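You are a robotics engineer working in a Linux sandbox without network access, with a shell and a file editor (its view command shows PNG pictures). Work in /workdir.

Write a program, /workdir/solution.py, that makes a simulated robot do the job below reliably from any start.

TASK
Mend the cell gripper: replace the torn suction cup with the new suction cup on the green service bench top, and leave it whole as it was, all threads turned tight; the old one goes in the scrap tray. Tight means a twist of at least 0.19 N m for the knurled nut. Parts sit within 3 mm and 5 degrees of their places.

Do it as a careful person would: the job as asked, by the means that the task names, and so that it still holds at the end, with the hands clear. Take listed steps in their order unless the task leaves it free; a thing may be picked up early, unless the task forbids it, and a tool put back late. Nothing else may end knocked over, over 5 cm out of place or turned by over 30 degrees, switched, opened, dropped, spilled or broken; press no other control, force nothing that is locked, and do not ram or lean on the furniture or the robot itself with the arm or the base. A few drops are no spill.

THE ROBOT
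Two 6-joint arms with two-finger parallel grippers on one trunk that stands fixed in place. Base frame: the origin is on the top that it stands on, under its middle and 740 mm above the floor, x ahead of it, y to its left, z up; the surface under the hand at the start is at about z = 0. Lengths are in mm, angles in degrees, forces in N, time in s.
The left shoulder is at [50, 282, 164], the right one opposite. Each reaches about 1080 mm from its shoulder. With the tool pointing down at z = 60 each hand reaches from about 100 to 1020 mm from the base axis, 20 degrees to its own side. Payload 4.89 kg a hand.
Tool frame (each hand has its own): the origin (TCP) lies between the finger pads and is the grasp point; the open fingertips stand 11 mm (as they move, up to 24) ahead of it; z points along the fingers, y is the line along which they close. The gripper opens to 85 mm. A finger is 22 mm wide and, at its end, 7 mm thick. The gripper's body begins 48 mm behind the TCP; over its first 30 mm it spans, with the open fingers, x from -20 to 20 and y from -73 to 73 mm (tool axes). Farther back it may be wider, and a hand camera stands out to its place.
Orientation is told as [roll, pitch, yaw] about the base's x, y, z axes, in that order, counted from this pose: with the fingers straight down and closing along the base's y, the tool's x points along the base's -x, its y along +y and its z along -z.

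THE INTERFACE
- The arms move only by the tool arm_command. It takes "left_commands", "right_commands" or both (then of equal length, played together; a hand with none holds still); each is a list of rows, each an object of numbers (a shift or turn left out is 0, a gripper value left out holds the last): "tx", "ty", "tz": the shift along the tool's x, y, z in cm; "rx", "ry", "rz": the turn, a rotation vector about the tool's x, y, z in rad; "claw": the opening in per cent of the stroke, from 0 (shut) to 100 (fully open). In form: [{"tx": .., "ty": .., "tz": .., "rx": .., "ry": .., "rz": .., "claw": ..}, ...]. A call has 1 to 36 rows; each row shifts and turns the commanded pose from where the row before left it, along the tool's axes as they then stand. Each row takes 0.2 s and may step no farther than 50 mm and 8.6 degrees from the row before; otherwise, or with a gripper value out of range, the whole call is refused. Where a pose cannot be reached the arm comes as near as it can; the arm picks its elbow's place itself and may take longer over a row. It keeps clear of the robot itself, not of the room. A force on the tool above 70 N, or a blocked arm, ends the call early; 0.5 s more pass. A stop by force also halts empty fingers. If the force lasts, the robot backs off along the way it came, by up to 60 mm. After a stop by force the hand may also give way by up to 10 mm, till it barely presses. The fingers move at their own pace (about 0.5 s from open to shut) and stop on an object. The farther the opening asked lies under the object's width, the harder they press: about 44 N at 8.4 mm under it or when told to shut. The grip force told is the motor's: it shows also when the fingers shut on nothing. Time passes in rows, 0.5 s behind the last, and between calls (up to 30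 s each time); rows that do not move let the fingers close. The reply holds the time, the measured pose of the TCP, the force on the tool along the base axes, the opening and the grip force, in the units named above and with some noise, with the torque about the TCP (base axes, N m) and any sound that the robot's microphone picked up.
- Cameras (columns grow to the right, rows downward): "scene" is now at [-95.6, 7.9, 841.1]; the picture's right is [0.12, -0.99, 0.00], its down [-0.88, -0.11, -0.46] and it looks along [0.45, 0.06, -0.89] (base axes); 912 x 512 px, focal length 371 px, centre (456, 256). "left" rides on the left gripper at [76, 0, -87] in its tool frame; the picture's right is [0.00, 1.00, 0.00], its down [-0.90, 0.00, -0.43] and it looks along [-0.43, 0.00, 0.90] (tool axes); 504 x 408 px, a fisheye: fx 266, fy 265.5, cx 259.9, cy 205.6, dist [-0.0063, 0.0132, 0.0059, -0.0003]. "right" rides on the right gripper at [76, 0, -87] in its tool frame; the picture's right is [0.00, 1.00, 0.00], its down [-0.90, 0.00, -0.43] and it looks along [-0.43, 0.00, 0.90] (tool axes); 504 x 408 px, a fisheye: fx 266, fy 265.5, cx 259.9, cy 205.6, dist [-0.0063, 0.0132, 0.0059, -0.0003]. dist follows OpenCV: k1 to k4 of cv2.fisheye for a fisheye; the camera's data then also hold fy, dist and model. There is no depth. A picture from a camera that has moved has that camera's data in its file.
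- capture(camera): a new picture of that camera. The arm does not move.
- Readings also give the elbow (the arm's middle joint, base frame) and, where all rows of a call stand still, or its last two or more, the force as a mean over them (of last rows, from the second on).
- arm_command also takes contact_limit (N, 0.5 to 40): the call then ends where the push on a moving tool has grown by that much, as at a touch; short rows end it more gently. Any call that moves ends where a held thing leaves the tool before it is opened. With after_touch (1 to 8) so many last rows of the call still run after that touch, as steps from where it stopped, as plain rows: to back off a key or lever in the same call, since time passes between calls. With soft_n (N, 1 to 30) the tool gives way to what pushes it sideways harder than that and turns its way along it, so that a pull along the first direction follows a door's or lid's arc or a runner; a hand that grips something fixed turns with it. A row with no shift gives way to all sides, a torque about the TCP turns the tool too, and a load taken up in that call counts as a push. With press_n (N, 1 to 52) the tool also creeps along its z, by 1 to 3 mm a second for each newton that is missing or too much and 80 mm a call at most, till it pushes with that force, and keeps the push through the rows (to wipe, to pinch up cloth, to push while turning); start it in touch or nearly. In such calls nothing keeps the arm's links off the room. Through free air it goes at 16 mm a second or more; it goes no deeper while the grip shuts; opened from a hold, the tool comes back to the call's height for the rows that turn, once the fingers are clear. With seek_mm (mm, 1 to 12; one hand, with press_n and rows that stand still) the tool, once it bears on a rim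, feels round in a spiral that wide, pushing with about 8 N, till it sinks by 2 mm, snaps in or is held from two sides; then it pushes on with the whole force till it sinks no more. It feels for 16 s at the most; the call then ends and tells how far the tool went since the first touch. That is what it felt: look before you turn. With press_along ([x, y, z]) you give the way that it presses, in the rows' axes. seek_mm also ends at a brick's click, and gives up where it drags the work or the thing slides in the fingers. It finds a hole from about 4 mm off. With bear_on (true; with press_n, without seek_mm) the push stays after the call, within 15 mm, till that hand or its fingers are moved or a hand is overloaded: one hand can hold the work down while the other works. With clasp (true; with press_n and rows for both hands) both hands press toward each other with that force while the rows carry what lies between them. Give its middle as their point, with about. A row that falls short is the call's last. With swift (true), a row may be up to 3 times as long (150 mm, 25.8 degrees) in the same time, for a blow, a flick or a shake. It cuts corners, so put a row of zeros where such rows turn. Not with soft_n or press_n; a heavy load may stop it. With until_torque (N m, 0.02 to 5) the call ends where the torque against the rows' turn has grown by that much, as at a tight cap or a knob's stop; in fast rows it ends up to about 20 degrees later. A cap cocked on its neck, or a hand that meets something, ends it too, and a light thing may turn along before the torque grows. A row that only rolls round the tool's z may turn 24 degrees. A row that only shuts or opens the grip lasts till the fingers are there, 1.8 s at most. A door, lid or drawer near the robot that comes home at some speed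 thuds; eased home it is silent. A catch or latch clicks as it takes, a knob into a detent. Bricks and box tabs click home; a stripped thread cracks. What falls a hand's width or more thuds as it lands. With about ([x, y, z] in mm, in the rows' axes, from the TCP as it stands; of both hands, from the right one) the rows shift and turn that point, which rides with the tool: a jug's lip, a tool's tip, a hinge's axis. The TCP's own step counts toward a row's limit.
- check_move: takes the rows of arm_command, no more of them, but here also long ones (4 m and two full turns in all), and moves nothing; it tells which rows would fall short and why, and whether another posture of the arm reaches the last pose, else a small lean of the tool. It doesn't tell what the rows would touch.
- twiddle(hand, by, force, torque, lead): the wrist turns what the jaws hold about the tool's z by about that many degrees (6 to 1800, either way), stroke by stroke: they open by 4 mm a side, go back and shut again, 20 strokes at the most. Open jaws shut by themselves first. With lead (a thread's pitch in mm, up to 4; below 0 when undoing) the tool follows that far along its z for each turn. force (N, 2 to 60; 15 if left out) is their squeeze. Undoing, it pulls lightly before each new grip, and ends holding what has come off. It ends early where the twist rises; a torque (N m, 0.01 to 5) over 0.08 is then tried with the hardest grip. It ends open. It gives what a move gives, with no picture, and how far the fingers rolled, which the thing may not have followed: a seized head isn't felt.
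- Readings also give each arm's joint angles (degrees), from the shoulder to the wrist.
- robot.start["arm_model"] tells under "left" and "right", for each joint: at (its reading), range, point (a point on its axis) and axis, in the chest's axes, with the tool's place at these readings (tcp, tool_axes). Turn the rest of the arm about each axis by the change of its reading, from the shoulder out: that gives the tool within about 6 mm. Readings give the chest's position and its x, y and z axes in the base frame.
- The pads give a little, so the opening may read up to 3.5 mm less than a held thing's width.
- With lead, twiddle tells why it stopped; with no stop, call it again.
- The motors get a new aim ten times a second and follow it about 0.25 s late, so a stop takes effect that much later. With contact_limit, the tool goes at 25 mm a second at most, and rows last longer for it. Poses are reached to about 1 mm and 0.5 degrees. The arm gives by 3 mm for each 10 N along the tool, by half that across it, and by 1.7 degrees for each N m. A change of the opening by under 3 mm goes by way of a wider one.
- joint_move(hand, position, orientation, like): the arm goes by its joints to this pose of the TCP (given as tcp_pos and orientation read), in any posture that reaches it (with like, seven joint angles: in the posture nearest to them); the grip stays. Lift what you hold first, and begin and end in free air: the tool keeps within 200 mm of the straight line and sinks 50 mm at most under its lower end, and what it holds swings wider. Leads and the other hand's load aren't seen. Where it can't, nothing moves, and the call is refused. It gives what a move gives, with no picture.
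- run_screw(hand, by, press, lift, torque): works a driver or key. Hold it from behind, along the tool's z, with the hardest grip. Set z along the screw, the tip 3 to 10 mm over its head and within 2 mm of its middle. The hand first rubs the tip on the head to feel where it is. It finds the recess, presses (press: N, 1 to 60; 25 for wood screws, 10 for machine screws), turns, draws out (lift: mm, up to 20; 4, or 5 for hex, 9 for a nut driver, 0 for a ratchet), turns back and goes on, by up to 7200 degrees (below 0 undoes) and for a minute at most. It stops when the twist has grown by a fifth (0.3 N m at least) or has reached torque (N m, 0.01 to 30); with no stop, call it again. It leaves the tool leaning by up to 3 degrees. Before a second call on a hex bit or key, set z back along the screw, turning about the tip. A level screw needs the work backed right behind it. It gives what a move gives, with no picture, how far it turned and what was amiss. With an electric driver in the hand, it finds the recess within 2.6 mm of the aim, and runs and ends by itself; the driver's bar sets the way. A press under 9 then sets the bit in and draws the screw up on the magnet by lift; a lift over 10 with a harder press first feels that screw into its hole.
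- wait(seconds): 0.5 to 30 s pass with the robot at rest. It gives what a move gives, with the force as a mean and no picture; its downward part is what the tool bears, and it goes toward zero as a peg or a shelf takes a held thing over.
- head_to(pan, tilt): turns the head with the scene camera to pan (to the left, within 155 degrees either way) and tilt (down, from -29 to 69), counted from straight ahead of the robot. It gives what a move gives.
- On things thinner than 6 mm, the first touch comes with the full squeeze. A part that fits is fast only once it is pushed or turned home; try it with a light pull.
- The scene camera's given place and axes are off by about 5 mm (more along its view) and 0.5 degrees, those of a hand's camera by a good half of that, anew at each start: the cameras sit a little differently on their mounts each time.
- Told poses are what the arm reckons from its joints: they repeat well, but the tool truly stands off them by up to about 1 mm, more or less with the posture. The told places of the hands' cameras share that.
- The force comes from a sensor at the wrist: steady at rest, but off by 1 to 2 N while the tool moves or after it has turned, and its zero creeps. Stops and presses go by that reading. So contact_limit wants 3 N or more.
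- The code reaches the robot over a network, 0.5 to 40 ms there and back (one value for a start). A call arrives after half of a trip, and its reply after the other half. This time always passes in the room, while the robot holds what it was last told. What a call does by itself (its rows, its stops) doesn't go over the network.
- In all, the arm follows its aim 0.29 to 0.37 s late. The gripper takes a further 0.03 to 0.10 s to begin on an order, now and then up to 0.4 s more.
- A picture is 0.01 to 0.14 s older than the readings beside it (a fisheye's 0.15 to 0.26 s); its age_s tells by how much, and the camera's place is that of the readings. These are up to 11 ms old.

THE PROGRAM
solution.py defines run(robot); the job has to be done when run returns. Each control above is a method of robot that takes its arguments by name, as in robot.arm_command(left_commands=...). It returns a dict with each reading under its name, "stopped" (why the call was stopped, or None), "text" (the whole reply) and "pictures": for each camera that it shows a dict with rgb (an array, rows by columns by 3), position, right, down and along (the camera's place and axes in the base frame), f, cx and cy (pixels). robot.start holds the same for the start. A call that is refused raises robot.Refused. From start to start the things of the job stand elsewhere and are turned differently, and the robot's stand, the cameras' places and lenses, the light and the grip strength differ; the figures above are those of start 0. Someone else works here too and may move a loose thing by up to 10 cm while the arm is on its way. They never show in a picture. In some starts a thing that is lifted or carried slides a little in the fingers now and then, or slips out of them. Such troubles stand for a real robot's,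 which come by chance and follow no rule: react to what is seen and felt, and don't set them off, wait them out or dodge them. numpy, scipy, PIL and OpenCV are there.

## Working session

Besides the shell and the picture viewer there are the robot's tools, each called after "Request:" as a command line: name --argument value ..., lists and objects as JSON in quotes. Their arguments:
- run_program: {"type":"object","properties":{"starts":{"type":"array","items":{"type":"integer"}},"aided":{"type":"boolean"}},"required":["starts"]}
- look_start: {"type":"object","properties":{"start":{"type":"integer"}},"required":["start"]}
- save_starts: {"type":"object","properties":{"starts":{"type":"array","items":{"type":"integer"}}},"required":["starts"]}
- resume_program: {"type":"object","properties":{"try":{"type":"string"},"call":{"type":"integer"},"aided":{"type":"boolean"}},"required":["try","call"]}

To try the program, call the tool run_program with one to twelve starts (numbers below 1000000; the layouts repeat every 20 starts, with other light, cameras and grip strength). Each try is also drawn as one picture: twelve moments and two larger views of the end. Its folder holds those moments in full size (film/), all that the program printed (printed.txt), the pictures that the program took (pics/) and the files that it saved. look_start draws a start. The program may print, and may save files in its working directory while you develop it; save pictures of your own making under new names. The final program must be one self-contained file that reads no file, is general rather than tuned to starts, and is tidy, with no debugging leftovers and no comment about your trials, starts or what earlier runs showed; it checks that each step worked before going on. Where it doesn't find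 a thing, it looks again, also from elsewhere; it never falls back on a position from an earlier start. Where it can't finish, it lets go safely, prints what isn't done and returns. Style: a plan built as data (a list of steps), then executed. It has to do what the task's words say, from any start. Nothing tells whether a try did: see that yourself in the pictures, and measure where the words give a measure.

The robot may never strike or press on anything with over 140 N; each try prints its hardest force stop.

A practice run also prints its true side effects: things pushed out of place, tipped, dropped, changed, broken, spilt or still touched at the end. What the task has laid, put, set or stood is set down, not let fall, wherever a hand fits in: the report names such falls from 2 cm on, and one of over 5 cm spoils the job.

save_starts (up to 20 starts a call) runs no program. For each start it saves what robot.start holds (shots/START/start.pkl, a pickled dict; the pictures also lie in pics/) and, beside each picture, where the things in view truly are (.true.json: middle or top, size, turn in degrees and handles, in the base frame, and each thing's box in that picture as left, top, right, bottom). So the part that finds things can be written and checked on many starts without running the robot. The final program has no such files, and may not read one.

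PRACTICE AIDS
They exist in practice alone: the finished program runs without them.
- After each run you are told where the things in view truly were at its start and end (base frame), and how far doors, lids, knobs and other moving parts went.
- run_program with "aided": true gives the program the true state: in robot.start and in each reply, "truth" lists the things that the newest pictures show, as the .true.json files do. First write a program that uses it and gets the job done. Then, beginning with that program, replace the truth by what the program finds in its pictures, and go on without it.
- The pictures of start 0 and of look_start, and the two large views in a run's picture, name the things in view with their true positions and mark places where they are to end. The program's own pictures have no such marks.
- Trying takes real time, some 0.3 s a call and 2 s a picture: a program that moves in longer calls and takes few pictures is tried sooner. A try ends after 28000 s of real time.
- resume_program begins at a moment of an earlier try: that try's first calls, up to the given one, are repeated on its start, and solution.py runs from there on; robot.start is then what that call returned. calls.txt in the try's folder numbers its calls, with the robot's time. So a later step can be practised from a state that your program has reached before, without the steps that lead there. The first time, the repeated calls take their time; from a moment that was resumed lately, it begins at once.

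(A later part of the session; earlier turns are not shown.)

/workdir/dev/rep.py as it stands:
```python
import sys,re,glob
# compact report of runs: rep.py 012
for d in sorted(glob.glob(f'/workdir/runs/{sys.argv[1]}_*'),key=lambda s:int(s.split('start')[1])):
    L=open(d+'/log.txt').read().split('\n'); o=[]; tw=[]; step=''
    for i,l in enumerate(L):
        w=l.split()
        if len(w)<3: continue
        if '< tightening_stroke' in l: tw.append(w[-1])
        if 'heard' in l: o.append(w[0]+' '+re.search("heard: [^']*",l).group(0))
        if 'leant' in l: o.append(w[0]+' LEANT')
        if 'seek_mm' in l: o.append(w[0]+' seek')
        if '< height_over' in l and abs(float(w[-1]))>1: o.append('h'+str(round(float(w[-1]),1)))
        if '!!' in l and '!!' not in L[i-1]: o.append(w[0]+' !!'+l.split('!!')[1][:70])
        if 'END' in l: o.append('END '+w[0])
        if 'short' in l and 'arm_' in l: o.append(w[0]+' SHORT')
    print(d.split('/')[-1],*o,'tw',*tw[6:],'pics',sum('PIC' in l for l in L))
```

```bash
cd /workdir && ls && wc -l src/*.py && cat dev/mk.sh && python3 dev/rep.py 049 | head -60
```

```text
__pycache__
dev
pics
runs
shots
solution.py
src
start0
  309 src/a_vision.py
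  111 src/b_parts.py
  274 src/c_hand.py
  762 src/d_job.py
 1456 total
#!/bin/bash
# mk.sh final | mk.sh [extra dev files]
cd /workdir; cat src/[a-e]_*.py > solution.py
if [ "$1" != final ]; then cat dev/hook.py "$@" >> solution.py; fi
python3 -m py_compile solution.py && wc -l solution.py
049_start701 132.1 !! DROP nut [191.7, -28.8, 150.8] 138.5 !! stand_aside Setback('the nut slipped out of the fingers') 304.2 !! DROP plate [461.8, -28.3, 228.1] 309.4 !! carry Setback('the plate slipped out of the fingers') END 570.4 tw 0.035 0.3 pics 38
049_start703 h2.6 h2.6 h18.0 317.6 seek 352.5 !! DROP nut [190.9, 20.2, 151.6] 358.5 !! carry Setback('the nut slipped out of the fingers') 386.5 !! pick Setback('the nut is no longer where it was seen') h1.5 END 698.2 tw 0.0424 0.33 pics 47
049_start704 129.5 heard: thud 129.5 !! carry Setback('the nut slipped out of the fingers') 152.3 !! DROP plate [368.1, 20.5, 194.7] 157.7 !! carry Setback('the plate slipped out of the fingers') h3.4 281.6 !! DROP new cup [293.7, 59.2, 189.4] 286.6 !! carry Setback('the new cup slipped out of the fingers') h16.0 335.9 seek 364.5 !! pick Setback('the plate is no longer where it was seen') 404.2 !! carry Setback('the plate slipped out of the fingers') 544.5 !! DROP nut [236.3, 54.0, 195.2] 550.7 !! carry Setback('the nut slipped out of the fingers') 602.2 !! carry Setback('the nut slipped out of the fingers') 647.2 heard: thud 647.2 !! carry Setback('the nut slipped out of the fingers') 706.9 !! pick Setback('the nut is no longer where it was seen') 735.7 !! pick Setback('the fingers met something on the way to the nut') 761.0 !! pick Setback('the fingers met something on the way to the nut') 783.5 !! pick Setback('the fingers met something on the way to the nut') 807.0 !! pick Setback('the fingers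 met something on the way to the nut') h8.6 847.3 seek h-1.6 END 1010.3 tw 0.0451 0.32 pics 95
049_start706 141.6 !! DROP nut [300.4, 13.3, 189.4] 146.7 !! carry Setback('the nut slipped out of the fingers') 216.9 !! DROP plate [242.7, 31.8, 227.9] 222.5 !! carry Setback('the plate slipped out of the fingers') 347.9 !! DROP new cup [151.3, 51.9, 215.0] 353.8 !! carry Setback('the new cup slipped out of the fingers') 636.6 !! pick Setback('the nut is no longer where it was seen') 697.0 !! check_grip Setback('the nut has swung round in the fingers') 704.1 !! carry Setback('the nut slipped out of the fingers') END 1010.5 tw 0.0113 0.31 pics 107
049_start708 133.6 !! DROP nut [287.8, -27.3, 169.7] 139.6 !! stand_aside Setback('the nut slipped out of the fingers') 164.8 !! DROP plate [477.8, 20.8, 228.8] 171.5 !! carry Setback('the plate slipped out of the fingers') 215.0 !! DROP torn cup [418.5, -94.0, 189.6] 220.8 !! carry Setback('the torn cup slipped out of the fingers') 313.3 !! DROP new cup [402.8, -10.1, 190.2] 319.2 !! carry Setback('the new cup slipped out of the fingers') 452.8 heard: thud 452.8 !! stand_aside Setback('the new cup slipped out of the fingers') h3.4 END 838.2 tw 0.0387 0.346 pics 73
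049_start710 151.6 !! DROP nut [418.3, 20.8, 190.4] 156.1 !! carry Setback('the nut slipped out of the fingers') 230.7 !! DROP plate [506.0, 47.0, 228.2] 236.9 !! carry Setback('the plate slipped out of the fingers') 335.1 !! DROP new cup [291.0, 90.5, 190.5] 340.6 !! carry Setback('the new cup slipped out of the fingers') 516.4 !! pick Setback('the fingers met something on the way to the plate') 586.6 !! pick Setback('the fingers met something on the way to the plate') 646.4 !! pick Setback('the fingers met something on the way to the plate') 703.9 !! pick Setback('the fingers met something on the way to the plate') 759.6 !! pick Setback('the fingers met something on the way to the plate') 818.5 !! pick Setback('the fingers met something on the way to the plate') 871.9 !! pick Setback('the fingers met something on the way to the plate') 924.8 !! pick Setback('the fingers met something on the way to the plate') 979.7 !! pick Setback('the fingers met something on the way to the plate') 1034.3 !! pick Setback('the fingers met something on the way to the plate') END 1038.2 tw pics 107
049_start712 135.4 !! DROP nut [408.8, -99.5, 190.0] 139.9 !! stand_aside Setback('the nut slipped out of the fingers') 162.4 !! DROP plate [267.5, -28.6, 212.0] 168.4 !! carry Setback('the plate slipped out of the fingers') 302.9 !! DROP new cup [304.8, -26.8, 189.3] 309.1 !! carry Setback('the new cup slipped out of the fingers') h1.1 h2.6 END 765.3 tw 0.0551 0.321 pics 53
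049_start713 164.3 !! DROP plate [488.7, -26.6, 228.6] 170.8 !! carry Setback('the plate slipped out of the fingers') 269.9 !! stand_aside Setback('the new cup slipped out of the fingers') 299.1 !! DROP new cup [310.0, 74.3, 190.4] 304.8 !! carry Setback('the new cup slipped out of the fingers') 489.9 !! DROP nut [239.0, -27.1, 74.5] 495.4 !! carry Setback('the nut slipped out of the fingers') END 819.5 tw 0.0603 0.3 pics 55
049_start715 160.0 !! DROP plate [304.1, 37.1, 228.1] 165.4 !! carry Setback('the plate slipped out of the fingers') END 540.8 tw 0.0489 0.346 pics 37
049_start716 130.8 !! DROP nut [417.2, -77.9, 189.8] 135.2 !! carry Setback('the nut slipped out of the fingers') h-1.7 297.9 !! DROP new cup [495.1, -6.7, 116.4] 303.5 !! carry Setback('the new cup slipped out of the fingers') 381.3 !! DROP plate [576.4, -3.3, 133.4] 387.7 !! carry Setback('the plate slipped out of the fingers') 438.6 !! pick Setback('the fingers met something on the way to the plate') 503.6 !! pick Setback('the fingers met something on the way to the plate') 557.5 !! pick Setback('the plate is no longer where it was seen') 612.4 !! pick Setback('the fingers met something on the way to the plate') 665.5 !! pick Setback('the fingers met something on the way to the plate') 720.6 !! pick Setback('the fingers met something on the way to the plate') 733.4 !! nudge Setback('there is no room for the hand') 740.4 !! nudge Setback('there is no room for the hand') 747.2 !! nudge Setback('there is no room for the hand') END 751.1 tw pics 74
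049_start717 135.6 !! DROP nut [191.1, 18.9, 189.7] 140.1 !! stand_aside Setback('the nut slipped out of the fingers') 175.4 !! DROP plate [228.2, 19.9, 228.8] 181.5 !! carry Setback('the plate slipped out of the fingers') 213.2 !! DROP torn cup [318.3, -55.2, 190.3] 218.7 !! carry Setback('the torn cup slipped out of the fingers') 257.9 !! pick Setback('the fingers met something on the way to the torn cup') 292.2 !! pick Setback('the fingers met something on the way to the torn cup') 390.9 !! DROP new cup [234.9, 156.2, 135.5] 396.9 !! carry Setback('the new cup slipped out of the fingers') END 843.9 tw 0.0774 0.331 pics 58
049_start718 150.7 !! DROP nut [240.1, -28.8, 111.3] 159.2 !! stand_aside Setback('the nut slipped out of the fingers') 324.3 !! pick Setback('the plate is no longer where it was seen') 359.9 !! DROP plate [563.3, 24.0, 75.9] 365.8 !! carry Setback('the plate slipped out of the fingers') END 630.4 tw 0.0348 0.33 pics 47
```

```bash
cd /workdir && cat src/d_job.py
```

```text
# ---------------------------------------------------------------- the job

STROKE = 280.0
STEEPEST = 70.0
NEAR, FAR = 160.0, 290.0
AGREED = 0.6


def tilt(frame):
    return angle(frame[:3, 2], Z)


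def on_the_level(frame):
    return pose(frame[:3, 3] * (1, 1, 0), heading(frame[:3, 0]) * Z)


def guesses(part, rest, height, place, views):
    """The poses of a part that rests this way up with this height of its axis at the place, the likeliest first."""
    ray = place - (views[0].camera + views[1].camera)[:3, 3] / 2
    frames = []
    for attitude in part.attitudes(rest):
        frame = pose(place - moved(attitude, height * Z)) @ attitude
        lowest = part.points(frame)[:, 2].min()
        frames.append(pose(-ray * lowest / ray[2]) @ frame if lowest < (5 if part.round else 25) else frame)

    def share_found(frame):
        matches = [match(part.shape, frame, view, 5) for view in views]
        return sum(len(points) for points, _, _ in matches) / max(sum(count for _, _, count in matches), 24)

    return sorted(frames, key=share_found, reverse=True)


def is_in_place(part, frame, place):
    """Whether a part at this pose is within 3 mm and 5 degrees of the place."""
    change = inverse(place) @ frame
    shift = np.linalg.norm(moved(change, part.hold * Z) - part.hold * Z)
    return shift < 3 and tilt(change) < 5 and (part.round or abs(change[1, 0]) < np.radians(5))


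def is_over_seat(part, frame):
    """Whether a part at this pose stands upright on the way to its seat, as it does when it has fallen back."""
    return part.seat is not None and tilt(frame) < 8 and np.linalg.norm((frame - part.seat)[:2, 3]) < 2


def is_upside_down(part):
    return tilt(part.frame) > 112


def can_stand(grip, width):
    """Whether the hand can stand a part upright that it holds in this grip."""
    balls, up = hand_balls(width), grip[:3, 2]
    lowest = (moved(inverse(grip), balls[:, :3])[:, 2] - 1.25 * balls[:, 3]).min()
    return lowest > 1 and angle(up, -Z) < (STEEPEST if up[0] > 0 else 40)


def grasp_aims(part):
    """Where and from what side the fingers might take a part: the pose of the point between them, and the width."""
    x, y, axis = part.frame[:3, :3].T
    spins = range(0, 360, 10 if part.round else 90) if tilt(part.frame) < 25 else ()
    aims = [(part.frame @ upright(part.hold * Z, spin), BOSS if spin % 180 and not part.round else part.width)
            for spin in spins]
    across = unit(np.cross(Z, axis))
    if not part.round and is_upside_down(part):
        lines = [(moved(part.frame, 3 * Z) + 25 * side * x, side * y, part.width) for side in (-1, 1)]
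    elif not part.round:
        lines = [(part.place + higher * axis, side * line, width) for side in (-1, 1)
                 for higher, line, width in ((0, y, part.width), (4, x, BOSS))]
    elif not 8 < tilt(part.frame) < 165:
        lines = [(part.place, bearing(way), part.width) for way in range(0, 360, 20)]
    else:
        lines = [(moved(part.frame, height * Z), side * line, width) for side in (-1, 1) for height, line, width in (
            (part.hold, across, part.width), (8, across, part.width), (part.height / 2, axis, part.height))]
    for (point, line, width), lean in itertools.product(lines, (0, 15, 25, 35)):
        flank = unit(np.cross(Z, line))
        if abs(line[2]) < 0.65:
            aims.append((pose(point, np.c_[flank, line, np.cross(flank, line)]) @ pose(turn=-lean * Y), width))
    return aims


def grasps(part, to_stand):
    """Tool poses that grip a part, each with its width and a cost; with to_stand, cheaper if they get it upright."""
    options, shifts = [], (0 * X, -3 * X, 3 * X, -4 * Y, 4 * Y)
    stands, ground = tilt(part.frame) < 25, part.points(part.frame)[:, 2].min()
    for (aim, width), shift, short in itertools.product(grasp_aims(part), shifts, np.arange(0, part.past, 2.0)):
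        tool = aim @ pose(shift + (part.past - short - fingertip(width)) * Z)
        grip = inverse(tool) @ part.frame
        cost = np.abs(shift) @ (0.5, 1.5, 0) + short * (1.1 if stands else 0.5) + 8 * (width != part.width)
        cost += 12 * (stands and angle(grip[:3, 2], -Z) > 5)
        if to_stand and not can_stand(grip, width):
            cost += 10 + (20 * (grip[0, 2] < (0.35 if part.round else 0.5)) if is_upside_down(part) else 0)
        if lowest_point(tool, width + JAW_ROOM) > max(ground, 0) + 1.5:
            options.append((tool, width, cost))
    return options


class Job:
    """The left hand does the work; the right one keeps out of its way."""

    def __init__(self, robot):
        self.robot = robot
        self.hand, self.idle_hand = Hand(robot, "left"), Hand(robot, "right")
        self.parts = make_parts()
        self.frame = None       # of the cell gripper
        self.sound_cups = []    # the sockets whose cups stay
        self.bench = None
        self.grip = None        # the held part's pose in the tool's frame
        self.square = False     # whether the held part sits straight and where the fingers took it
        self.standable = True   # whether the hand can lean so that the held part stands upright
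        self.undone = 0.0       # how far the nut has been turned from tight
        self.survey = []

    # ------------------------------------------------------------ room to move

    def cell_gripper(self):
        """The solids of the cell gripper that stay where they are."""
        return BODY + [solid for x in self.sound_cups for solid in cup_shape("blue", x, CUP_SEAT)[1:]]

    def obstacles(self, but=None):
        things = [(self.frame, self.cell_gripper() + TUBES), (pose(), [Rod("plain", 45, (0, 900))]),
                  (pose(self.hand.base), [Rod("plain", 170, (-200, 700))]),
                  (pose(self.idle_hand.base), [Rod("plain", 100, (-200, 700))]),
                  (pose(self.idle_hand.shoulder), [Rod("plain", 80, (-90, 700))])]
        return things + [(part.frame, TRAY_WALLS if part.name == "tray" else part.shape)
                         for part in self.parts.values() if part is not but and part.frame is not None]

    def room(self, points, but=None):
        return np.minimum(distance_to(self.obstacles(but), points), self.bench.distance(points))

    def chart(self, views, known):
        self.bench = Bench(views, known)
        roomy = self.room(GRID + FAR * Z) > TURNING_ROOM
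        self.hand.clearings = np.vstack([GRID[roomy], self.frame[:3, 3]])

    def merits(self, tools, gaps, but=None):
        """With how much room and ease the hand comes down to each of these poses; -inf where it cannot."""
        merits = np.full(len(tools), -np.inf)
        reached = np.flatnonzero(list(map(self.hand.reaches, tools)))
        if len(reached):
            balls = np.array([hand_balls(gap) for gap in np.broadcast_to(gaps, len(tools))[reached]])
            centres, radii = np.array([moved(tools[k], ball[:, :3]) for k, ball in zip(reached, balls)]), balls[0, :, 3]
            ways = centres[:, None] + np.array([0, 8, 18, 30, 45, 70])[:, None, None] * Z
            rooms = ((self.room(ways, but) - radii) / (0.6 + radii / 9)).min((1, 2))
            for k, room, lowest in zip(reached, rooms, (centres[..., 2] - radii).min(1)):
                if min(room, lowest) > -3:
                    merits[k] = min(room, 8) + 3 * min(room, 0) - self.hand.awkwardness(tools[k])
        return merits

    def best(self, tools, gaps, but=None, costs=0.0):
        """The index of the tool pose with the most merit for its cost."""
        merits = self.merits(tools, gaps, but) - costs
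        if not np.isfinite(merits).any():
            raise Setback("there is no room for the hand")
        return int(merits.argmax())

    # ------------------------------------------------------------ finding things

    def look_pair(self, place, height, yaws):
        """Two views of a place from above, side by side; none if the hand cannot go there."""
        if self.hand.gap < 60 and not self.hand.load:
            self.hand.rise()
            self.hand.jaws(OPEN)
        stands = np.array(list(itertools.product((50, 80), yaws)))
        tools = [upright(place * (1, 1, 0) + back * bearing(yaw) + height * Z, yaw) for back, yaw in stands]
        spans = np.array([moved(tool, [(x, y, -80) for x in (0, 76) for y in (-40, 40)]) for tool in tools])
        costs = np.maximum(100 - self.room(spans).min(1), 0) + 2 * stands[:, 0]
        try:
            tool = tools[self.best(tools, OPEN, costs=costs)]
        except Setback:
            return []
        self.hand.travel(tool @ pose(-40 * Y))
        views = []
        for side in (-40, 40):
            self.hand.glide(tool @ pose(side * Y))
            views.append(self.hand.look())
        return views

    def afloat(self, part, frame):
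        """How far a part in this pose is from anything that it could rest on; below 0 where it cuts into that."""
        points = np.vstack([part.points(frame), moved(frame, (part.hold + 5) * Z)])
        points = points[np.linalg.norm((points - self.parts["new cup"].seat[:3, 3])[:, :2], axis=1) > 8]
        things = [(other.frame, other.shape) for other in self.parts.values() if other.seated and other is not part]
        return min(points[:, 2].min(), distance_to([(self.frame, self.cell_gripper()), *things], points).min())

    def spot(self, part, views):
        """The part's pose as a pair of views shows it, or None."""
        if not views:
            return None
        slack = (6, 6, 0, 0, 0, 8) if part.rests == (0,) else (6, 6, 8, 12, 12, 8)
        last = self.frame if part.frame is None else part.frame
        patches = [(height, place) for colour, (height, area) in part.patches.items()
                   for place in sightings(views, colour, area) if on_grid(self.bench.to_edge, place[None]) > -20]
        starts = [frame for frame in (part.frame, part.seat) if frame is not None]
        for patch, rest in itertools.product(patches, part.rests):
            starts += guesses(part, rest, *patch, views)[:2]
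        found = []
        for start in starts:
            frame, agreed = fit(part.shape, start, views, slack, within=part.within)
            afloat, away = self.afloat(part, frame), np.linalg.norm((frame - last)[:3, 3])
            blue = min(likeness(view.colours(moved(frame, [part.hold * Z])), "blue") for view in views) > 0.5
            if agreed > AGREED and afloat > -4.5 and ("blue" in part.patches or not blue):
                likely = 0.2 * is_over_seat(part, frame) - min(abs(afloat), 5) / 25 - away / 1000
                found.append((agreed + likely, agreed, frame))
        if not found:
            return None
        _, agreed, frame = max(found, key=lambda entry: entry[0])
        if frame[:3, 0] @ last[:3, 0] < 0:  # its ends look alike: take it to lie the same way round as before
            frame = frame @ pose(turn=180 * Z)
        lowest = part.points(frame)[:, 2].min()
        if abs(lowest) > 3:
            return frame
        if tilt(frame) < 15:
            level, agreed_level = fit(part.shape, on_the_level(frame), views, (3, 3, 0.2, 0, 0, 3), within=part.within)
            if agreed_level > agreed - 0.08:
                return level
        return raised(frame, -lowest)

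    def look_closely(self, part):
        """Sees a part from near by, where it was last or where that look leads; gives the views, or None."""
        yaws = np.arange(0, 360, 15)
        for _ in range(3):
            aim = part.place
            views = self.look_pair(aim, NEAR, yaws)
            if not views:
                break
            frame = self.spot(part, views)
            if frame is None:
                yaws = heading(-views[0].tool[:3, 0]) + np.arange(60, 181, 15)
                continue
            part.frame = frame
            if np.linalg.norm((part.place - aim)[:2]) < 35:
                return views
        return None

    def locate(self, part):
        """Looks for a part where it was last, then all round the cell gripper; gives the views that show it."""
        centre = self.frame[:3, 3]
        lookouts = [(centre + off * bearing(way), height, way + np.array([135, 180, 225]))
                    for off, height, ways in ((110, FAR, (180, 0, 90, 270)), (70, NEAR, (180, 0))) for way in ways]
        lookouts += [(np.array([420.0, y, 0]), FAR, range(0, 360, 15)) for y in (330, -200)]
        last = part.frame
        views = last is not None and self.look_closely(part)
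        while not views and lookouts:
            part.frame = self.spot(part, self.look_pair(*lookouts.pop(0)))
            views = part.frame is not None and self.look_closely(part)
            if not views:
                part.frame = last
        if not views:
            raise Setback(f"the {part.name} is nowhere to be seen")
        return views

    def look_at_seats(self):
        across = heading(self.frame[:3, 1])
        return self.look_pair(self.frame[:3, 3], TRAVEL_HEIGHT, (across, across + 180))

    def confirm(self, part, place, views):
        """Makes sure that a part sits in its place, by these views or else by a search for it."""
        frame, agreed = fit(part.shape, place, views, (3, 3, 3, 2, 2, 2))
        if agreed < 0.45 or not is_in_place(part, frame, place):
            self.locate(part)
            if not is_in_place(part, part.frame, place):
                raise Setback(f"the {part.name} does not sit in its place")
        part.frame, part.seated = place, True

    # ------------------------------------------------------------ taking and placing

    def glance_at(self, part):
        """A last look from just over the part; gives how it has shifted. One missed twice running is only hidden."""
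        frame, agreed = fit(part.shape, part.frame, [self.hand.look()], (2, 2, 0, 0, 0, 1), within=part.within)
        shows = agreed > (0.45 if tilt(part.frame) < 0.5 else 0.25)
        part.missed = not shows and not part.missed
        if part.missed:
            raise Setback(f"the {part.name} is no longer where it was seen")
        shift = frame @ inverse(part.frame) if shows and np.linalg.norm((frame - part.frame)[:3, 3]) > 1 else pose()
        part.frame = shift @ part.frame
        return shift

    def pick(self, part, look=True, to_stand=True):
        """Grips a part as it lies and lifts it free."""
        hand, look = self.hand, look and not part.seated
        if look:
            self.locate(part)
            self.lay_open(part)
            if part.name == "nut" and is_over_seat(part, part.frame):  # its thread may have caught
                part.seated, self.undone = True, 360 * THREAD_TURNS
                self.unscrew(part.name)
                return
            if is_in_place(part, part.frame, part.seat):
                part.frame, part.seated = part.seat, True
        options = grasps(part, to_stand)
        if not options:
            raise Setback(f"the {part.name} lies so that it cannot be gripped")
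        tools, widths, costs = map(np.array, zip(*options))
        tool, width, _ = options[self.best(tools, widths + JAW_ROOM, part, costs)]
< truncated lines 296-446 >
...rtips down at the place and pushes the part by moving them on."""
        hand = self.hand
        tools = [upright(place + fingertip(0) * Z, heading(shift) + turn) for turn in (-90, 90)]
        tool = tools[self.best(tools, 0, part)]
        hand.jaws(0)
        hand.travel(tool)
        hand.come_down(tool)
        hand.feel(pose(shift) @ tool, 2)
        hand.feel(pose(-5 * unit(shift)) @ hand.tool)
        self.locate(part)

    def lay_open(self, part):
        """Tips the plate off its long edge, or slides the tray a little away from a part that lies against it."""
        tray = self.parts["tray"]
        to_tray = distance_to([(tray.frame, tray.shape)], part.points(part.frame)).min()
        if not part.round and abs(part.frame[2, 1]) > 0.64:
            way = unit(part.frame[:3, 2] * (1, 1, 0))
            self.nudge(part, moved(part.frame, part.height * Z) + 14 * way + 7 * Z, -28 * way)
        elif tilt(part.frame) > 25 and -3 < to_tray < 12:
            side = moved(inverse(tray.frame), part.place)[:2] / TRAY_HALF
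            axis = np.abs(side).argmax()
            way = -np.sign(side[axis]) * tray.frame[:3, axis]
            self.nudge(tray, tray.place + (TRAY_HALF[axis] - 20) * way + 15 * Z, 32 * way)
            self.locate(part)

    # ------------------------------------------------------------ the nut

    def straddle_nut(self, wrist):
        """Brings the open fingers round the nut on its stud, with the wrist at this angle."""
        hand, nut = self.hand, self.parts["nut"]
        risen = THREAD_PITCH * np.clip(self.undone / 360, 0, THREAD_TURNS)
        height = NUT_SEAT + risen + nut.hold + nut.pad_depth
        tool = hand.upright(moved(self.frame, height * Z), wrist)
        if abs(hand.gap - nut.width - JAW_ROOM) > 3:
            hand.jaws(nut.width + JAW_ROOM)
        if np.linalg.norm((hand.tool - tool)[:2, 3]) > 5:
            hand.travel(tool)
        hand.spin(wrist - hand.wrist(hand.tool))
        if hand.tool[2, 3] > height + 5:
            hand.come_down(raised(tool, 3))
        hand.glide(tool)

    def turn_nut(self, degrees, step):
        before = self.hand.wrist(self.hand.tool)
        self.hand.spin(degrees, THREAD_PITCH * degrees / 360, step)
        self.undone += self.hand.wrist(self.hand.tool) - before

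    def twist_gauge(self):
        """A function that gives the twist on the tool less the sensor's zero, which changes as the wrist turns."""
        hand, wrists, zeros = self.hand, np.linspace(-STROKE / 2, STROKE / 2, 8), []
        for wrist in wrists:
            self.straddle_nut(wrist)
            zeros.append(hand.twist)
        return lambda: hand.twist - np.interp(hand.wrist(hand.tool), wrists, zeros)

    def tightening_stroke(self, gauge):
        """Turns the nut on, slowly once it is snug, and gives the greatest twist that it took."""
        nut = self.parts["nut"]
        self.straddle_nut(STROKE / 2)
        zero, greatest, left = gauge(), 0.0, STROKE
        self.hand.close_on(nut, nut.width)
        while left > 0 and greatest < TIGHT_AIM:
            turn = min(left, 35 if greatest < 0.09 else 4)
            self.turn_nut(-turn, 18)
            greatest = max(greatest, gauge() - zero)
            left = min(left, 60 if greatest > TIGHT else STROKE) - turn
        self.hand.let_go()
        return greatest - max(gauge() - zero, 0)

    # ------------------------------------------------------------ the steps of the plan

    def clear_idle_hand(self):
        hand = self.idle_hand
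        hand.glide(upright(hand.base * (1, 1, 0) + (400, 140, 590), 0))

    def overviews(self):
        """Views of the whole bench, from one place after another."""
        yield View(self.robot.start["pictures"]["scene"])
        for pan in (0, 30, -30):
            self.robot.head_to(pan=pan, tilt=60)
            yield View(self.robot.capture(camera="scene")["pictures"]["scene"])
        for y in (200, 0, -150):
            self.hand.travel(upright((420, y, FAR), 0))
            yield self.hand.look()

    def find_cell_gripper(self):
        """Finds the red plate from afar, then fits the whole cell gripper from above."""
        shape = cell_gripper_shape()
        for overview in self.overviews():
            for ray, size in sorted(overview.blobs("red"), key=lambda blob: -blob[1]):
                far = (PLATE_SEAT + 8 - overview.camera[2, 3]) / ray[2]
                place = (overview.camera[:3, 3] + far * ray) * (1, 1, 0)
                if not (1200 < size * far ** 2 < 8000 and 280 < np.linalg.norm((place - self.hand.base)[:2]) < 900):
                    continue
                self.hand.travel(upright(place + 50 * X + FAR * Z, 0))
                view = self.hand.look()
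                fits = [fit(shape, pose(place, yaw * Z), [view], (15, 15, 0, 0, 0, 15), reaches=(14, 8, 4, 2))
                        for yaw in range(0, 180, 15)]
                frame, agreed = max(fits, key=lambda entry: entry[1])
                if agreed > 0.35:
                    self.frame, self.survey = frame, [overview, view]
                    return
        raise Setback("the cell gripper is nowhere to be seen")

    def measure_cell_gripper(self):
        """Fits the cell gripper's pose and the camera's seat on the hand to views from four sides."""
        hand, views = self.hand, [self.survey[1]]
        hand.jaws(OPEN)
        for wrist in (135, 45, -45, -135):
            tool = hand.upright(moved(self.frame, NEAR * Z), wrist) @ pose(-30 * X)
            hand.travel(tool)
            hand.glide(tool)
            views.append(hand.look())
        frame, agreed = fit(cell_gripper_shape(), self.frame, views, (10, 10, 0, 0, 0, 5),
                            reaches=(16, 12, 8, 4, 2), mount_slack=(3, 3, 3, 0.5, 0.5, 0.5))

        def share(colour, points):
            return np.mean([likeness(view.colours(moved(frame, points)), colour) for view in views])

        tubes = np.array([(x, -y, 57) for x in SOCKETS for y in (40, 44, 48)])
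        if share("brass", tubes) < share("brass", tubes * (1, -1, 1)):
            frame = frame @ pose(turn=180 * Z)
        lips = {x: [(x, 0, CUP_SEAT + 51) + 3 * bearing(way) for way in range(0, 360, 45)] for x in SOCKETS}
        torn = min(SOCKETS, key=lambda x: share("blue", lips[x]))
        frame, agreed = fit(cell_gripper_shape(torn), frame, views, (3, 3, 0, 0, 0, 2),
                            reaches=(3, 2, 2), mount_slack=(2, 2, 2, 0.4, 0.4, 0.4))
        if agreed < AGREED or share("blue", lips[torn]) > 0.4:
            raise Setback("the views do not show a cell gripper with a torn cup")
        hand.mount = inverse(views[0].told) @ views[0].camera
        self.frame, self.sound_cups = frame, [x for x in SOCKETS if x != torn]
        self.survey += views[1:]
        hand.screens = [(frame, [BLOCK])]
        seats = {"nut": (0, 0, NUT_SEAT), "plate": (0, 0, PLATE_SEAT),
                 "torn cup": (torn, 0, CUP_SEAT), "new cup": (torn, 0, CUP_SEAT)}
        for name, seat in seats.items():
            part = self.parts[name]
            part.seat = frame @ pose(seat)
            if name != "new cup":
                part.frame, part.seated = part.seat, True

    def map_bench(self):
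        """Finds the tray, the new cup and the bare parts of the bench."""
        known = [(self.frame, BODY + TUBES)]
        self.chart(self.survey, known)
        views = self.look_pair(self.frame[:3, 3], FAR, (-15, 0, 15))
        for part in (self.parts["tray"], self.parts["new cup"]):
            part.frame = self.spot(part, views)
            if part.frame is None:
                self.locate(part)
            known.append((part.frame, part.shape))
        self.chart(self.survey + views, known)

    def unscrew(self, name):
        """Turns the nut back till a light pull lifts it off the stud."""
        hand, nut = self.hand, self.parts[name]
        free_at = 360 * THREAD_TURNS + 45
        while nut.seated:
            if self.undone > 2 * free_at:
                raise Setback("the nut does not come off")
            stroke = float(np.clip(free_at - self.undone, 60, STROKE))
            self.straddle_nut(-stroke / 2)
            hand.close_on(nut, nut.width)
            self.turn_nut(stroke, 8 if self.undone < 100 else 23)
            if self.undone < free_at - 10:
                continue
            before = hand.tool
            if hand.feel(raised(before, 5), 1) and hand.feel(raised(before, nut.entry + 9), 2, limit=10):
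                self.grip = inverse(before) @ raised(nut.seat, THREAD_PITCH * THREAD_TURNS)
                hand.load, nut.seated, self.square, self.standable = nut, False, True, True
            else:
                hand.glide(before, 2)

    def set_aside(self, name):
        """Takes a part off to the bench; one that has got there by slipping may stay where it is."""
        part = self.parts[name]
        if self.hand.load is not part:
            if not part.seated:
                self.locate(part)
                if part.points(part.frame)[:, 2].max() < TRAY_RIM:
                    return
            self.pick(part)
        if not self.standable:
            self.take(part)
        self.stand_aside(part)

    def tray_holds_cup(self):
        """Whether a cup's brass shows inside the tray."""
        tray = self.parts["tray"]
        views = self.locate(tray)
        floor = np.stack(np.meshgrid(*(np.arange(-half, half) for half in TRAY_HALF - 5), [18.0]), -1).reshape(-1, 3)
        floor = moved(tray.frame, floor)
        for view in views:
            view.screens.append((self.frame, TUBES))
        return max((view.sees(floor) & (likeness(view.colours(floor), "brass") > 0.5)).sum() for view in views) > 15

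    def scrap(self, name):
        part, tray = self.parts[name], self.parts["tray"]
        if self.hand.load is part or part.seated:
            self.locate(tray)
        elif self.tray_holds_cup():
            part.frame = None
            return
        if self.hand.load is not part:
            self.pick(part, to_stand=False)
        as_it_lay = part.grounded(part.frame)
        frames, costs = zip(*[(tray.frame @ pose((x, y, TRAY_FLOOR), spin * Z) @ as_it_lay, np.hypot(x, y) / 20)
                              for x in (-24, 0, 24) for y in (-12, 0, 12) for spin in range(0, 360, 20)])
        frame = self.carry(part, frames, np.array(costs))
        self.hand.come_down(raised(frame @ inverse(self.grip), TRAY_RIM + 25))
        if fit(tray.shape, tray.frame, [self.hand.look()], (3, 3, 0, 0, 0, 3), within=tray.within)[1] < 0.45:
            raise Setback("the tray is no longer where it was seen")
        self.lower(frame)
        if self.height_over(frame) > 12:
            raise Setback("the torn cup did not reach the tray's floor")
        self.release(part, frame)
        if not self.tray_holds_cup():
            raise Setback("the torn cup is not to be seen in the tray")

    def seat(self, name, over=0.0):
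        """Puts a part back in its place, or so far over it as it can sink by itself."""
        hand, part = self.hand, self.parts[name]
        self.take(part)
        spins = np.arange(0, 360, 10) - heading(inverse(self.grip)[:3, 0]) if part.round else (0, 180)
        frames = [raised(part.seat, over) @ pose(turn=spin * Z) for spin in spins]
        frame = self.carry(part, frames, 0.0 if part.round else (0, 20))
        hand.sink(raised(frame @ inverse(self.grip), part.entry + 22))
        self.check_grip(part)
        self.lower(frame, part.entry)
        sunk = min(0.4 * part.entry, 7)
        if self.height_over(frame) > sunk:
            hand.send([{"tz": 0.0}] * 3, press_n=8, seek_mm=3)
        if self.height_over(frame) > sunk:
            self.square = False
            raise Setback(f"the {name} does not sink into its place")
        self.release(part, frame)
        self.confirm(part, frame, self.look_at_seats())

    def start_nut(self, name):
        self.seat(name, THREAD_PITCH * THREAD_TURNS)
        self.undone = 360 * THREAD_TURNS

    def tighten(self, name):
        """Runs the nut down and turns it tight; one that binds early or never is taken off for a fresh start."""
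        nut = self.parts[name]
        if not nut.seated:
            self.start_nut(name)
        gauge, twist = self.twist_gauge(), 0.0
        while self.undone > -720 and twist < 1.25 * TIGHT:
            twist = self.tightening_stroke(gauge)
        if not -720 < self.undone < 540:
            self.undone = max(self.undone, 0)
            self.unscrew(name)
            self.square = False
            raise Setback("the nut does not run down its thread")
        nut.frame = nut.seat
        print(f"The nut is tight at {twist:.2f} N m.")

    def inspect(self, *names):
        """Checks the parts from the top down, as each hides some of the next."""
        views = self.look_at_seats()
        for part in map(self.parts.get, names):
            self.confirm(part, part.seat, views)
            for view in views:
                view.screens.append((part.seat, part.shape))

    def withdraw(self):
        """Sets down or lets go what the hand may hold, and draws it clear."""
        hand = self.hand
        if hand.load:
            with contextlib.suppress(Setback):
                self.stand_aside(hand.load)
        if hand.load:
            hand.feel(raised(hand.tool, -hand.tool[2, 3]))
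        hand.let_go()
        hand.rise()
        hand.step_out()
        hand.rise(FAR)


PLAN = [
    ("raise the idle hand out of the way", Job.clear_idle_hand),
    ("find the cell gripper", Job.find_cell_gripper),
    ("measure the cell gripper", Job.measure_cell_gripper),
    ("find the scrap tray and the new cup", Job.map_bench),
    ("undo the knurled nut", Job.unscrew, "nut"),
    ("set the nut aside", Job.set_aside, "nut"),
    ("set the retaining plate aside", Job.set_aside, "plate"),
    ("put the torn cup in the scrap tray", Job.scrap, "torn cup"),
    ("seat the new cup", Job.seat, "new cup"),
    ("put the retaining plate back", Job.seat, "plate"),
    ("set the nut on its stud", Job.start_nut, "nut"),
    ("turn the nut tight", Job.tighten, "nut"),
    ("check the finished work", Job.inspect, "nut", "plate", "new cup"),
    ("draw the hand clear", Job.withdraw),
]
ATTEMPTS = 10


def attempt(job, title, action, *arguments):
    """Carries out one step of the plan, anew after each setback; tells whether it worked."""
    for _ in range(ATTEMPTS):
        try:
            action(job, *arguments)
            return True
        except (Setback, job.robot.Refused) as setback:
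            print(f"{title}: {setback}")
    return False


def run(robot):
    job = Job(robot)
    for number, step in enumerate(PLAN):
        if not attempt(job, *step):
            attempt(job, *PLAN[-1])
            print("Not done:", "; ".join(title for title, *_ in PLAN[number:-1] or [step]))
            return
    print("The cell gripper is mended.")
```

```bash
cd /workdir && sed -n 290,450p src/d_job.py
```

```text
                part.frame, part.seated = part.seat, True
        options = grasps(part, to_stand)
        if not options:
            raise Setback(f"the {part.name} lies so that it cannot be gripped")
        tools, widths, costs = map(np.array, zip(*options))
        tool, width, _ = options[self.best(tools, widths + JAW_ROOM, part, costs)]
        hand.jaws(width + JAW_ROOM)
        hand.travel(tool)
        hand.come_down(raised(tool, 36))
        if look:
            tool = self.glance_at(part) @ tool
        if not (hand.feel(raised(tool, 5), 5) and hand.feel(tool, 2)) and hand.tool[2, 3] > tool[2, 3] + 2:
            hand.blocked.append(tool)
            raise Setback(f"the fingers met something on the way to the {part.name}")
        hand.close_on(part, width)
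        grip = inverse(hand.tool) @ part.frame
        self.grip, hand.load = pose(-moved(grip, part.height / 2 * Z) * Y) @ grip, part
        self.square = max(tilt(part.frame), angle(tool[:3, 2], -Z)) < 0.5 and width == part.width
        self.standable = can_stand(inverse(tool) @ part.frame, width)
        guided, part.seated = part.entry if part.seated else 0, False
        if not hand.feel(raised(hand.tool, guided + 8), 4, limit=15):
            hand.let_go()
            raise Setback(f"the {part.name} does not lift freely")
        if not guided:
            self.draw_out(part)

    def draw_out(self, part):
        """Moves the held part sideways from under the cell gripper or its air tubes, if they overhang it."""
        way_up = part.points(self.hand.tool @ self.grip) + np.array([10, 25, 40, 60])[:, None, None] * Z
        shifts = [far * bearing(way) for far in (0, 15, 30, 45) for way in range(0, 360, 30)]
        overhangs = [(self.frame, [BLOCK, *TUBES])]
        shift = max(shifts, key=lambda shift: min(distance_to(overhangs, way_up + shift).min(), 3))
        if shift.any():
            self.hand.feel(pose(shift) @ self.hand.tool, 5)

    def take(self, part):
        """Gets the part into the hand, gripped straight from above."""
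        if self.hand.load is not part:
            self.pick(part)
        for _ in range(4):
            if self.square:
                return
            self.stand_aside(part)
            self.pick(part, look=part.name != "nut" or self.standable)  # on its side, the nut shows no face
        raise Setback(f"the {part.name} does not come to stand upright")

    def check_grip(self, part):
        """Sees how the part sits in the fingers now, and gives that view."""
        view = self.hand.look()
        guess, axes = view.tool @ self.grip, view.tool[:3, :3]
        steady, agreed = fit(part.shape, guess, [view], (1, 1, 0, 0, 0, 1), axes, (4, 2, 2))
        starts = [guess]
        if agreed < 0.35 and not part.round:
            pads = view.tool @ pose(part.pad_depth * Z)
            starts = [pads @ pose(turn=swing * Y) @ inverse(pads) @ guess for swing in range(-70, 71, 10)]
        slid, agreed_slid = max((fit(part.shape, start, [view], (4, 1, 4, 0, 8, 1), axes, (12, 8, 4, 2, 2))
                                 for start in starts), key=lambda entry: entry[1])
        shift = (inverse(view.tool) @ steady - self.grip)[0, 3]
        if agreed > max(agreed_slid - 0.2, 0.3) and abs(shift) < 1.2:
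            self.grip = pose(-shift / 2 * X) @ inverse(view.tool) @ steady
        elif agreed_slid > 0.45:
            self.grip, self.square = inverse(view.tool) @ slid, False
            if angle(slid[:3, 2], guess[:3, 2]) > 18:
                part.frame, self.standable = slid, can_stand(self.grip, part.width)
                raise Setback(f"the {part.name} has swung round in the fingers")
        return view

    def carry(self, part, frames, costs=0.0):
        """Brings the held part over the most roomy of these poses, high enough for it to swing, and gives that pose."""
        tools = [frame @ inverse(self.grip) for frame in frames]
        choice = self.best(tools, self.hand.gap + JAW_ROOM, part, costs)
        hanging = part.pad_depth + np.linalg.norm(part.points(self.grip) - part.pad_depth * Z, axis=1).max()
        self.hand.travel(tools[choice], max(TRAVEL_HEIGHT, STUD_TOP + hanging + (10 if self.square else 35)))
        return frames[choice]

    def lower(self, frame, entry=0.0):
        """Lowers the held part toward this pose till it bears on something."""
        tool = frame @ inverse(self.grip)
        for height, step in ((entry + 9, 5), (entry + 3, 2), (-6, 1.5)):
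            if not self.hand.feel(raised(tool, height), step):
                return

    def height_over(self, frame):
        return (self.hand.tool @ self.grip - frame)[2, 3]

    def release(self, part, frame):
        self.hand.let_go()
        part.frame = frame
        self.hand.feel(raised(self.hand.tool, 30), 10, limit=15)

    def free_spots(self, part):
        """Upright poses on bare bench, with room all round, and their costs."""
        pitch = 6 if self.square or not part.round else 9
        places = GRID[::pitch, ::pitch].reshape(-1, 3)
        away, reach, to_idle_arm = (np.linalg.norm((places - point)[:, :2], axis=1)
                                    for point in (self.hand.tool[:3, 3], self.hand.base, self.idle_hand.base))
        handy = (reach > 360) & (reach < 680) & (to_idle_arm > (200 if self.square else 280))
        places, away = places[handy], away[handy]
        tray = self.parts["tray"]
        spots = []
        for yaw in range(0, 180, 180 if part.round else 90 if self.square else 30):
            turn = self.frame[:3, :3] @ pose(turn=yaw * Z)[:3, :3]
            prints = places[:, None] + part.points(pose(turn=turn))[::4] * (1, 1, 0)
            room = np.min([self.room(prints + z * Z, part) for z in (5, 45)], axis=0)
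            room = np.minimum(room, distance_to([(tray.frame, tray.shape)], prints)).min(1)
            costs = away / 60 + np.maximum(55 - room, 0) / 5
            spots += [(pose(places[k], turn), costs[k]) for k in np.argsort(costs) if room[k] > 20]
        if not spots:
            raise Setback("the bench has no free spot")
        spins = range(0, 360, 20 if part.round else 180)
        spots = sorted(spots, key=lambda spot: spot[1])[:24 if self.square else None]
        return zip(*[(frame @ pose(turn=spin * Z), cost) for frame, cost in spots for spin in spins])

    def stand_aside(self, part):
        """Stands the held part on a bare spot of the bench, or else lays it there to be gripped better."""
        frames, costs = map(np.array, self.free_spots(part))
        if is_upside_down(part) and not part.round:
            self.swing_down(part, frames, costs)
            return
        attitude = pose()
        if not self.standable:
            on_its_side = leaning(max(90 - angle(self.grip[:3, 2], -Z), -STEEPEST)) @ self.grip
            attitude = part.grounded(on_its_side if is_upside_down(part) else part.frame)
            tool, width, _ = min(grasps(replace(part, frame=attitude), True), key=lambda option: option[2])
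            costs = costs - np.maximum(self.merits(frames @ tool, width + JAW_ROOM, part), -20)
        if not self.square:
            as_it_hangs = part.grounded(leaning(0) @ self.grip)
            frames, costs = np.vstack([frames @ attitude, frames @ as_it_hangs]), np.append(costs, costs + 40)
        frame = self.carry(part, frames, costs)
        self.hand.sink(raised(frame @ inverse(self.grip), 25))
        self.check_grip(part)
        self.lower(frame)
        if self.height_over(frame) > 12:
            self.bench.mark(part.points(frame))
            raise Setback(f"something is in the way of the {part.name}")
        self.release(part, frame)

    def swing_down(self, plate, frames, costs):
        """Turns the held plate face up: sets it on its far end, then lets it pivot in the fingers as they come down."""
        hand, hold = self.hand, inverse(self.grip)
        pivot = moved(hold, plate.pad_depth * Z)
        side = -np.sign(pivot[0])
        hinge = pose(side * PLATE_END * X)
        slopes = np.arange(angle(self.grip[:3, 2], -Z) - STEEPEST, 8.5, -1)
        swings = [hinge @ pose(turn=side * slope * Y) @ inverse(hinge) for slope in slopes]
        tools = [pose(moved(swing, pivot) - moved(swings[0], pivot)) @ swings[0] @ hold for swing in swings]
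        tools = [tool for tool in tools if lowest_point(tool, plate.width) > 2]
        frame = frames[self.best(frames @ tools[-1], plate.width + JAW_ROOM, plate, costs)]
        hand.travel(frame @ tools[0], FAR)
        hand.come_down(raised(frame @ tools[0], 12))
        hand.feel(raised(frame @ tools[0], -3))
        for tool in reversed(tools[:0:-11]):
            hand.feel(raised(frame @ tool, -2), 4, limit=25)
        self.release(plate, frame)

    def nudge(self, part, place, shift):
        """Brings the shut fingertips down at the place and pushes the part by moving them on."""
        hand = self.hand
        tools = [upright(place + fingertip(0) * Z, heading(shift) + turn) for turn in (-90, 90)]
        tool = tools[self.best(tools, 0, part)]
        hand.jaws(0)
```

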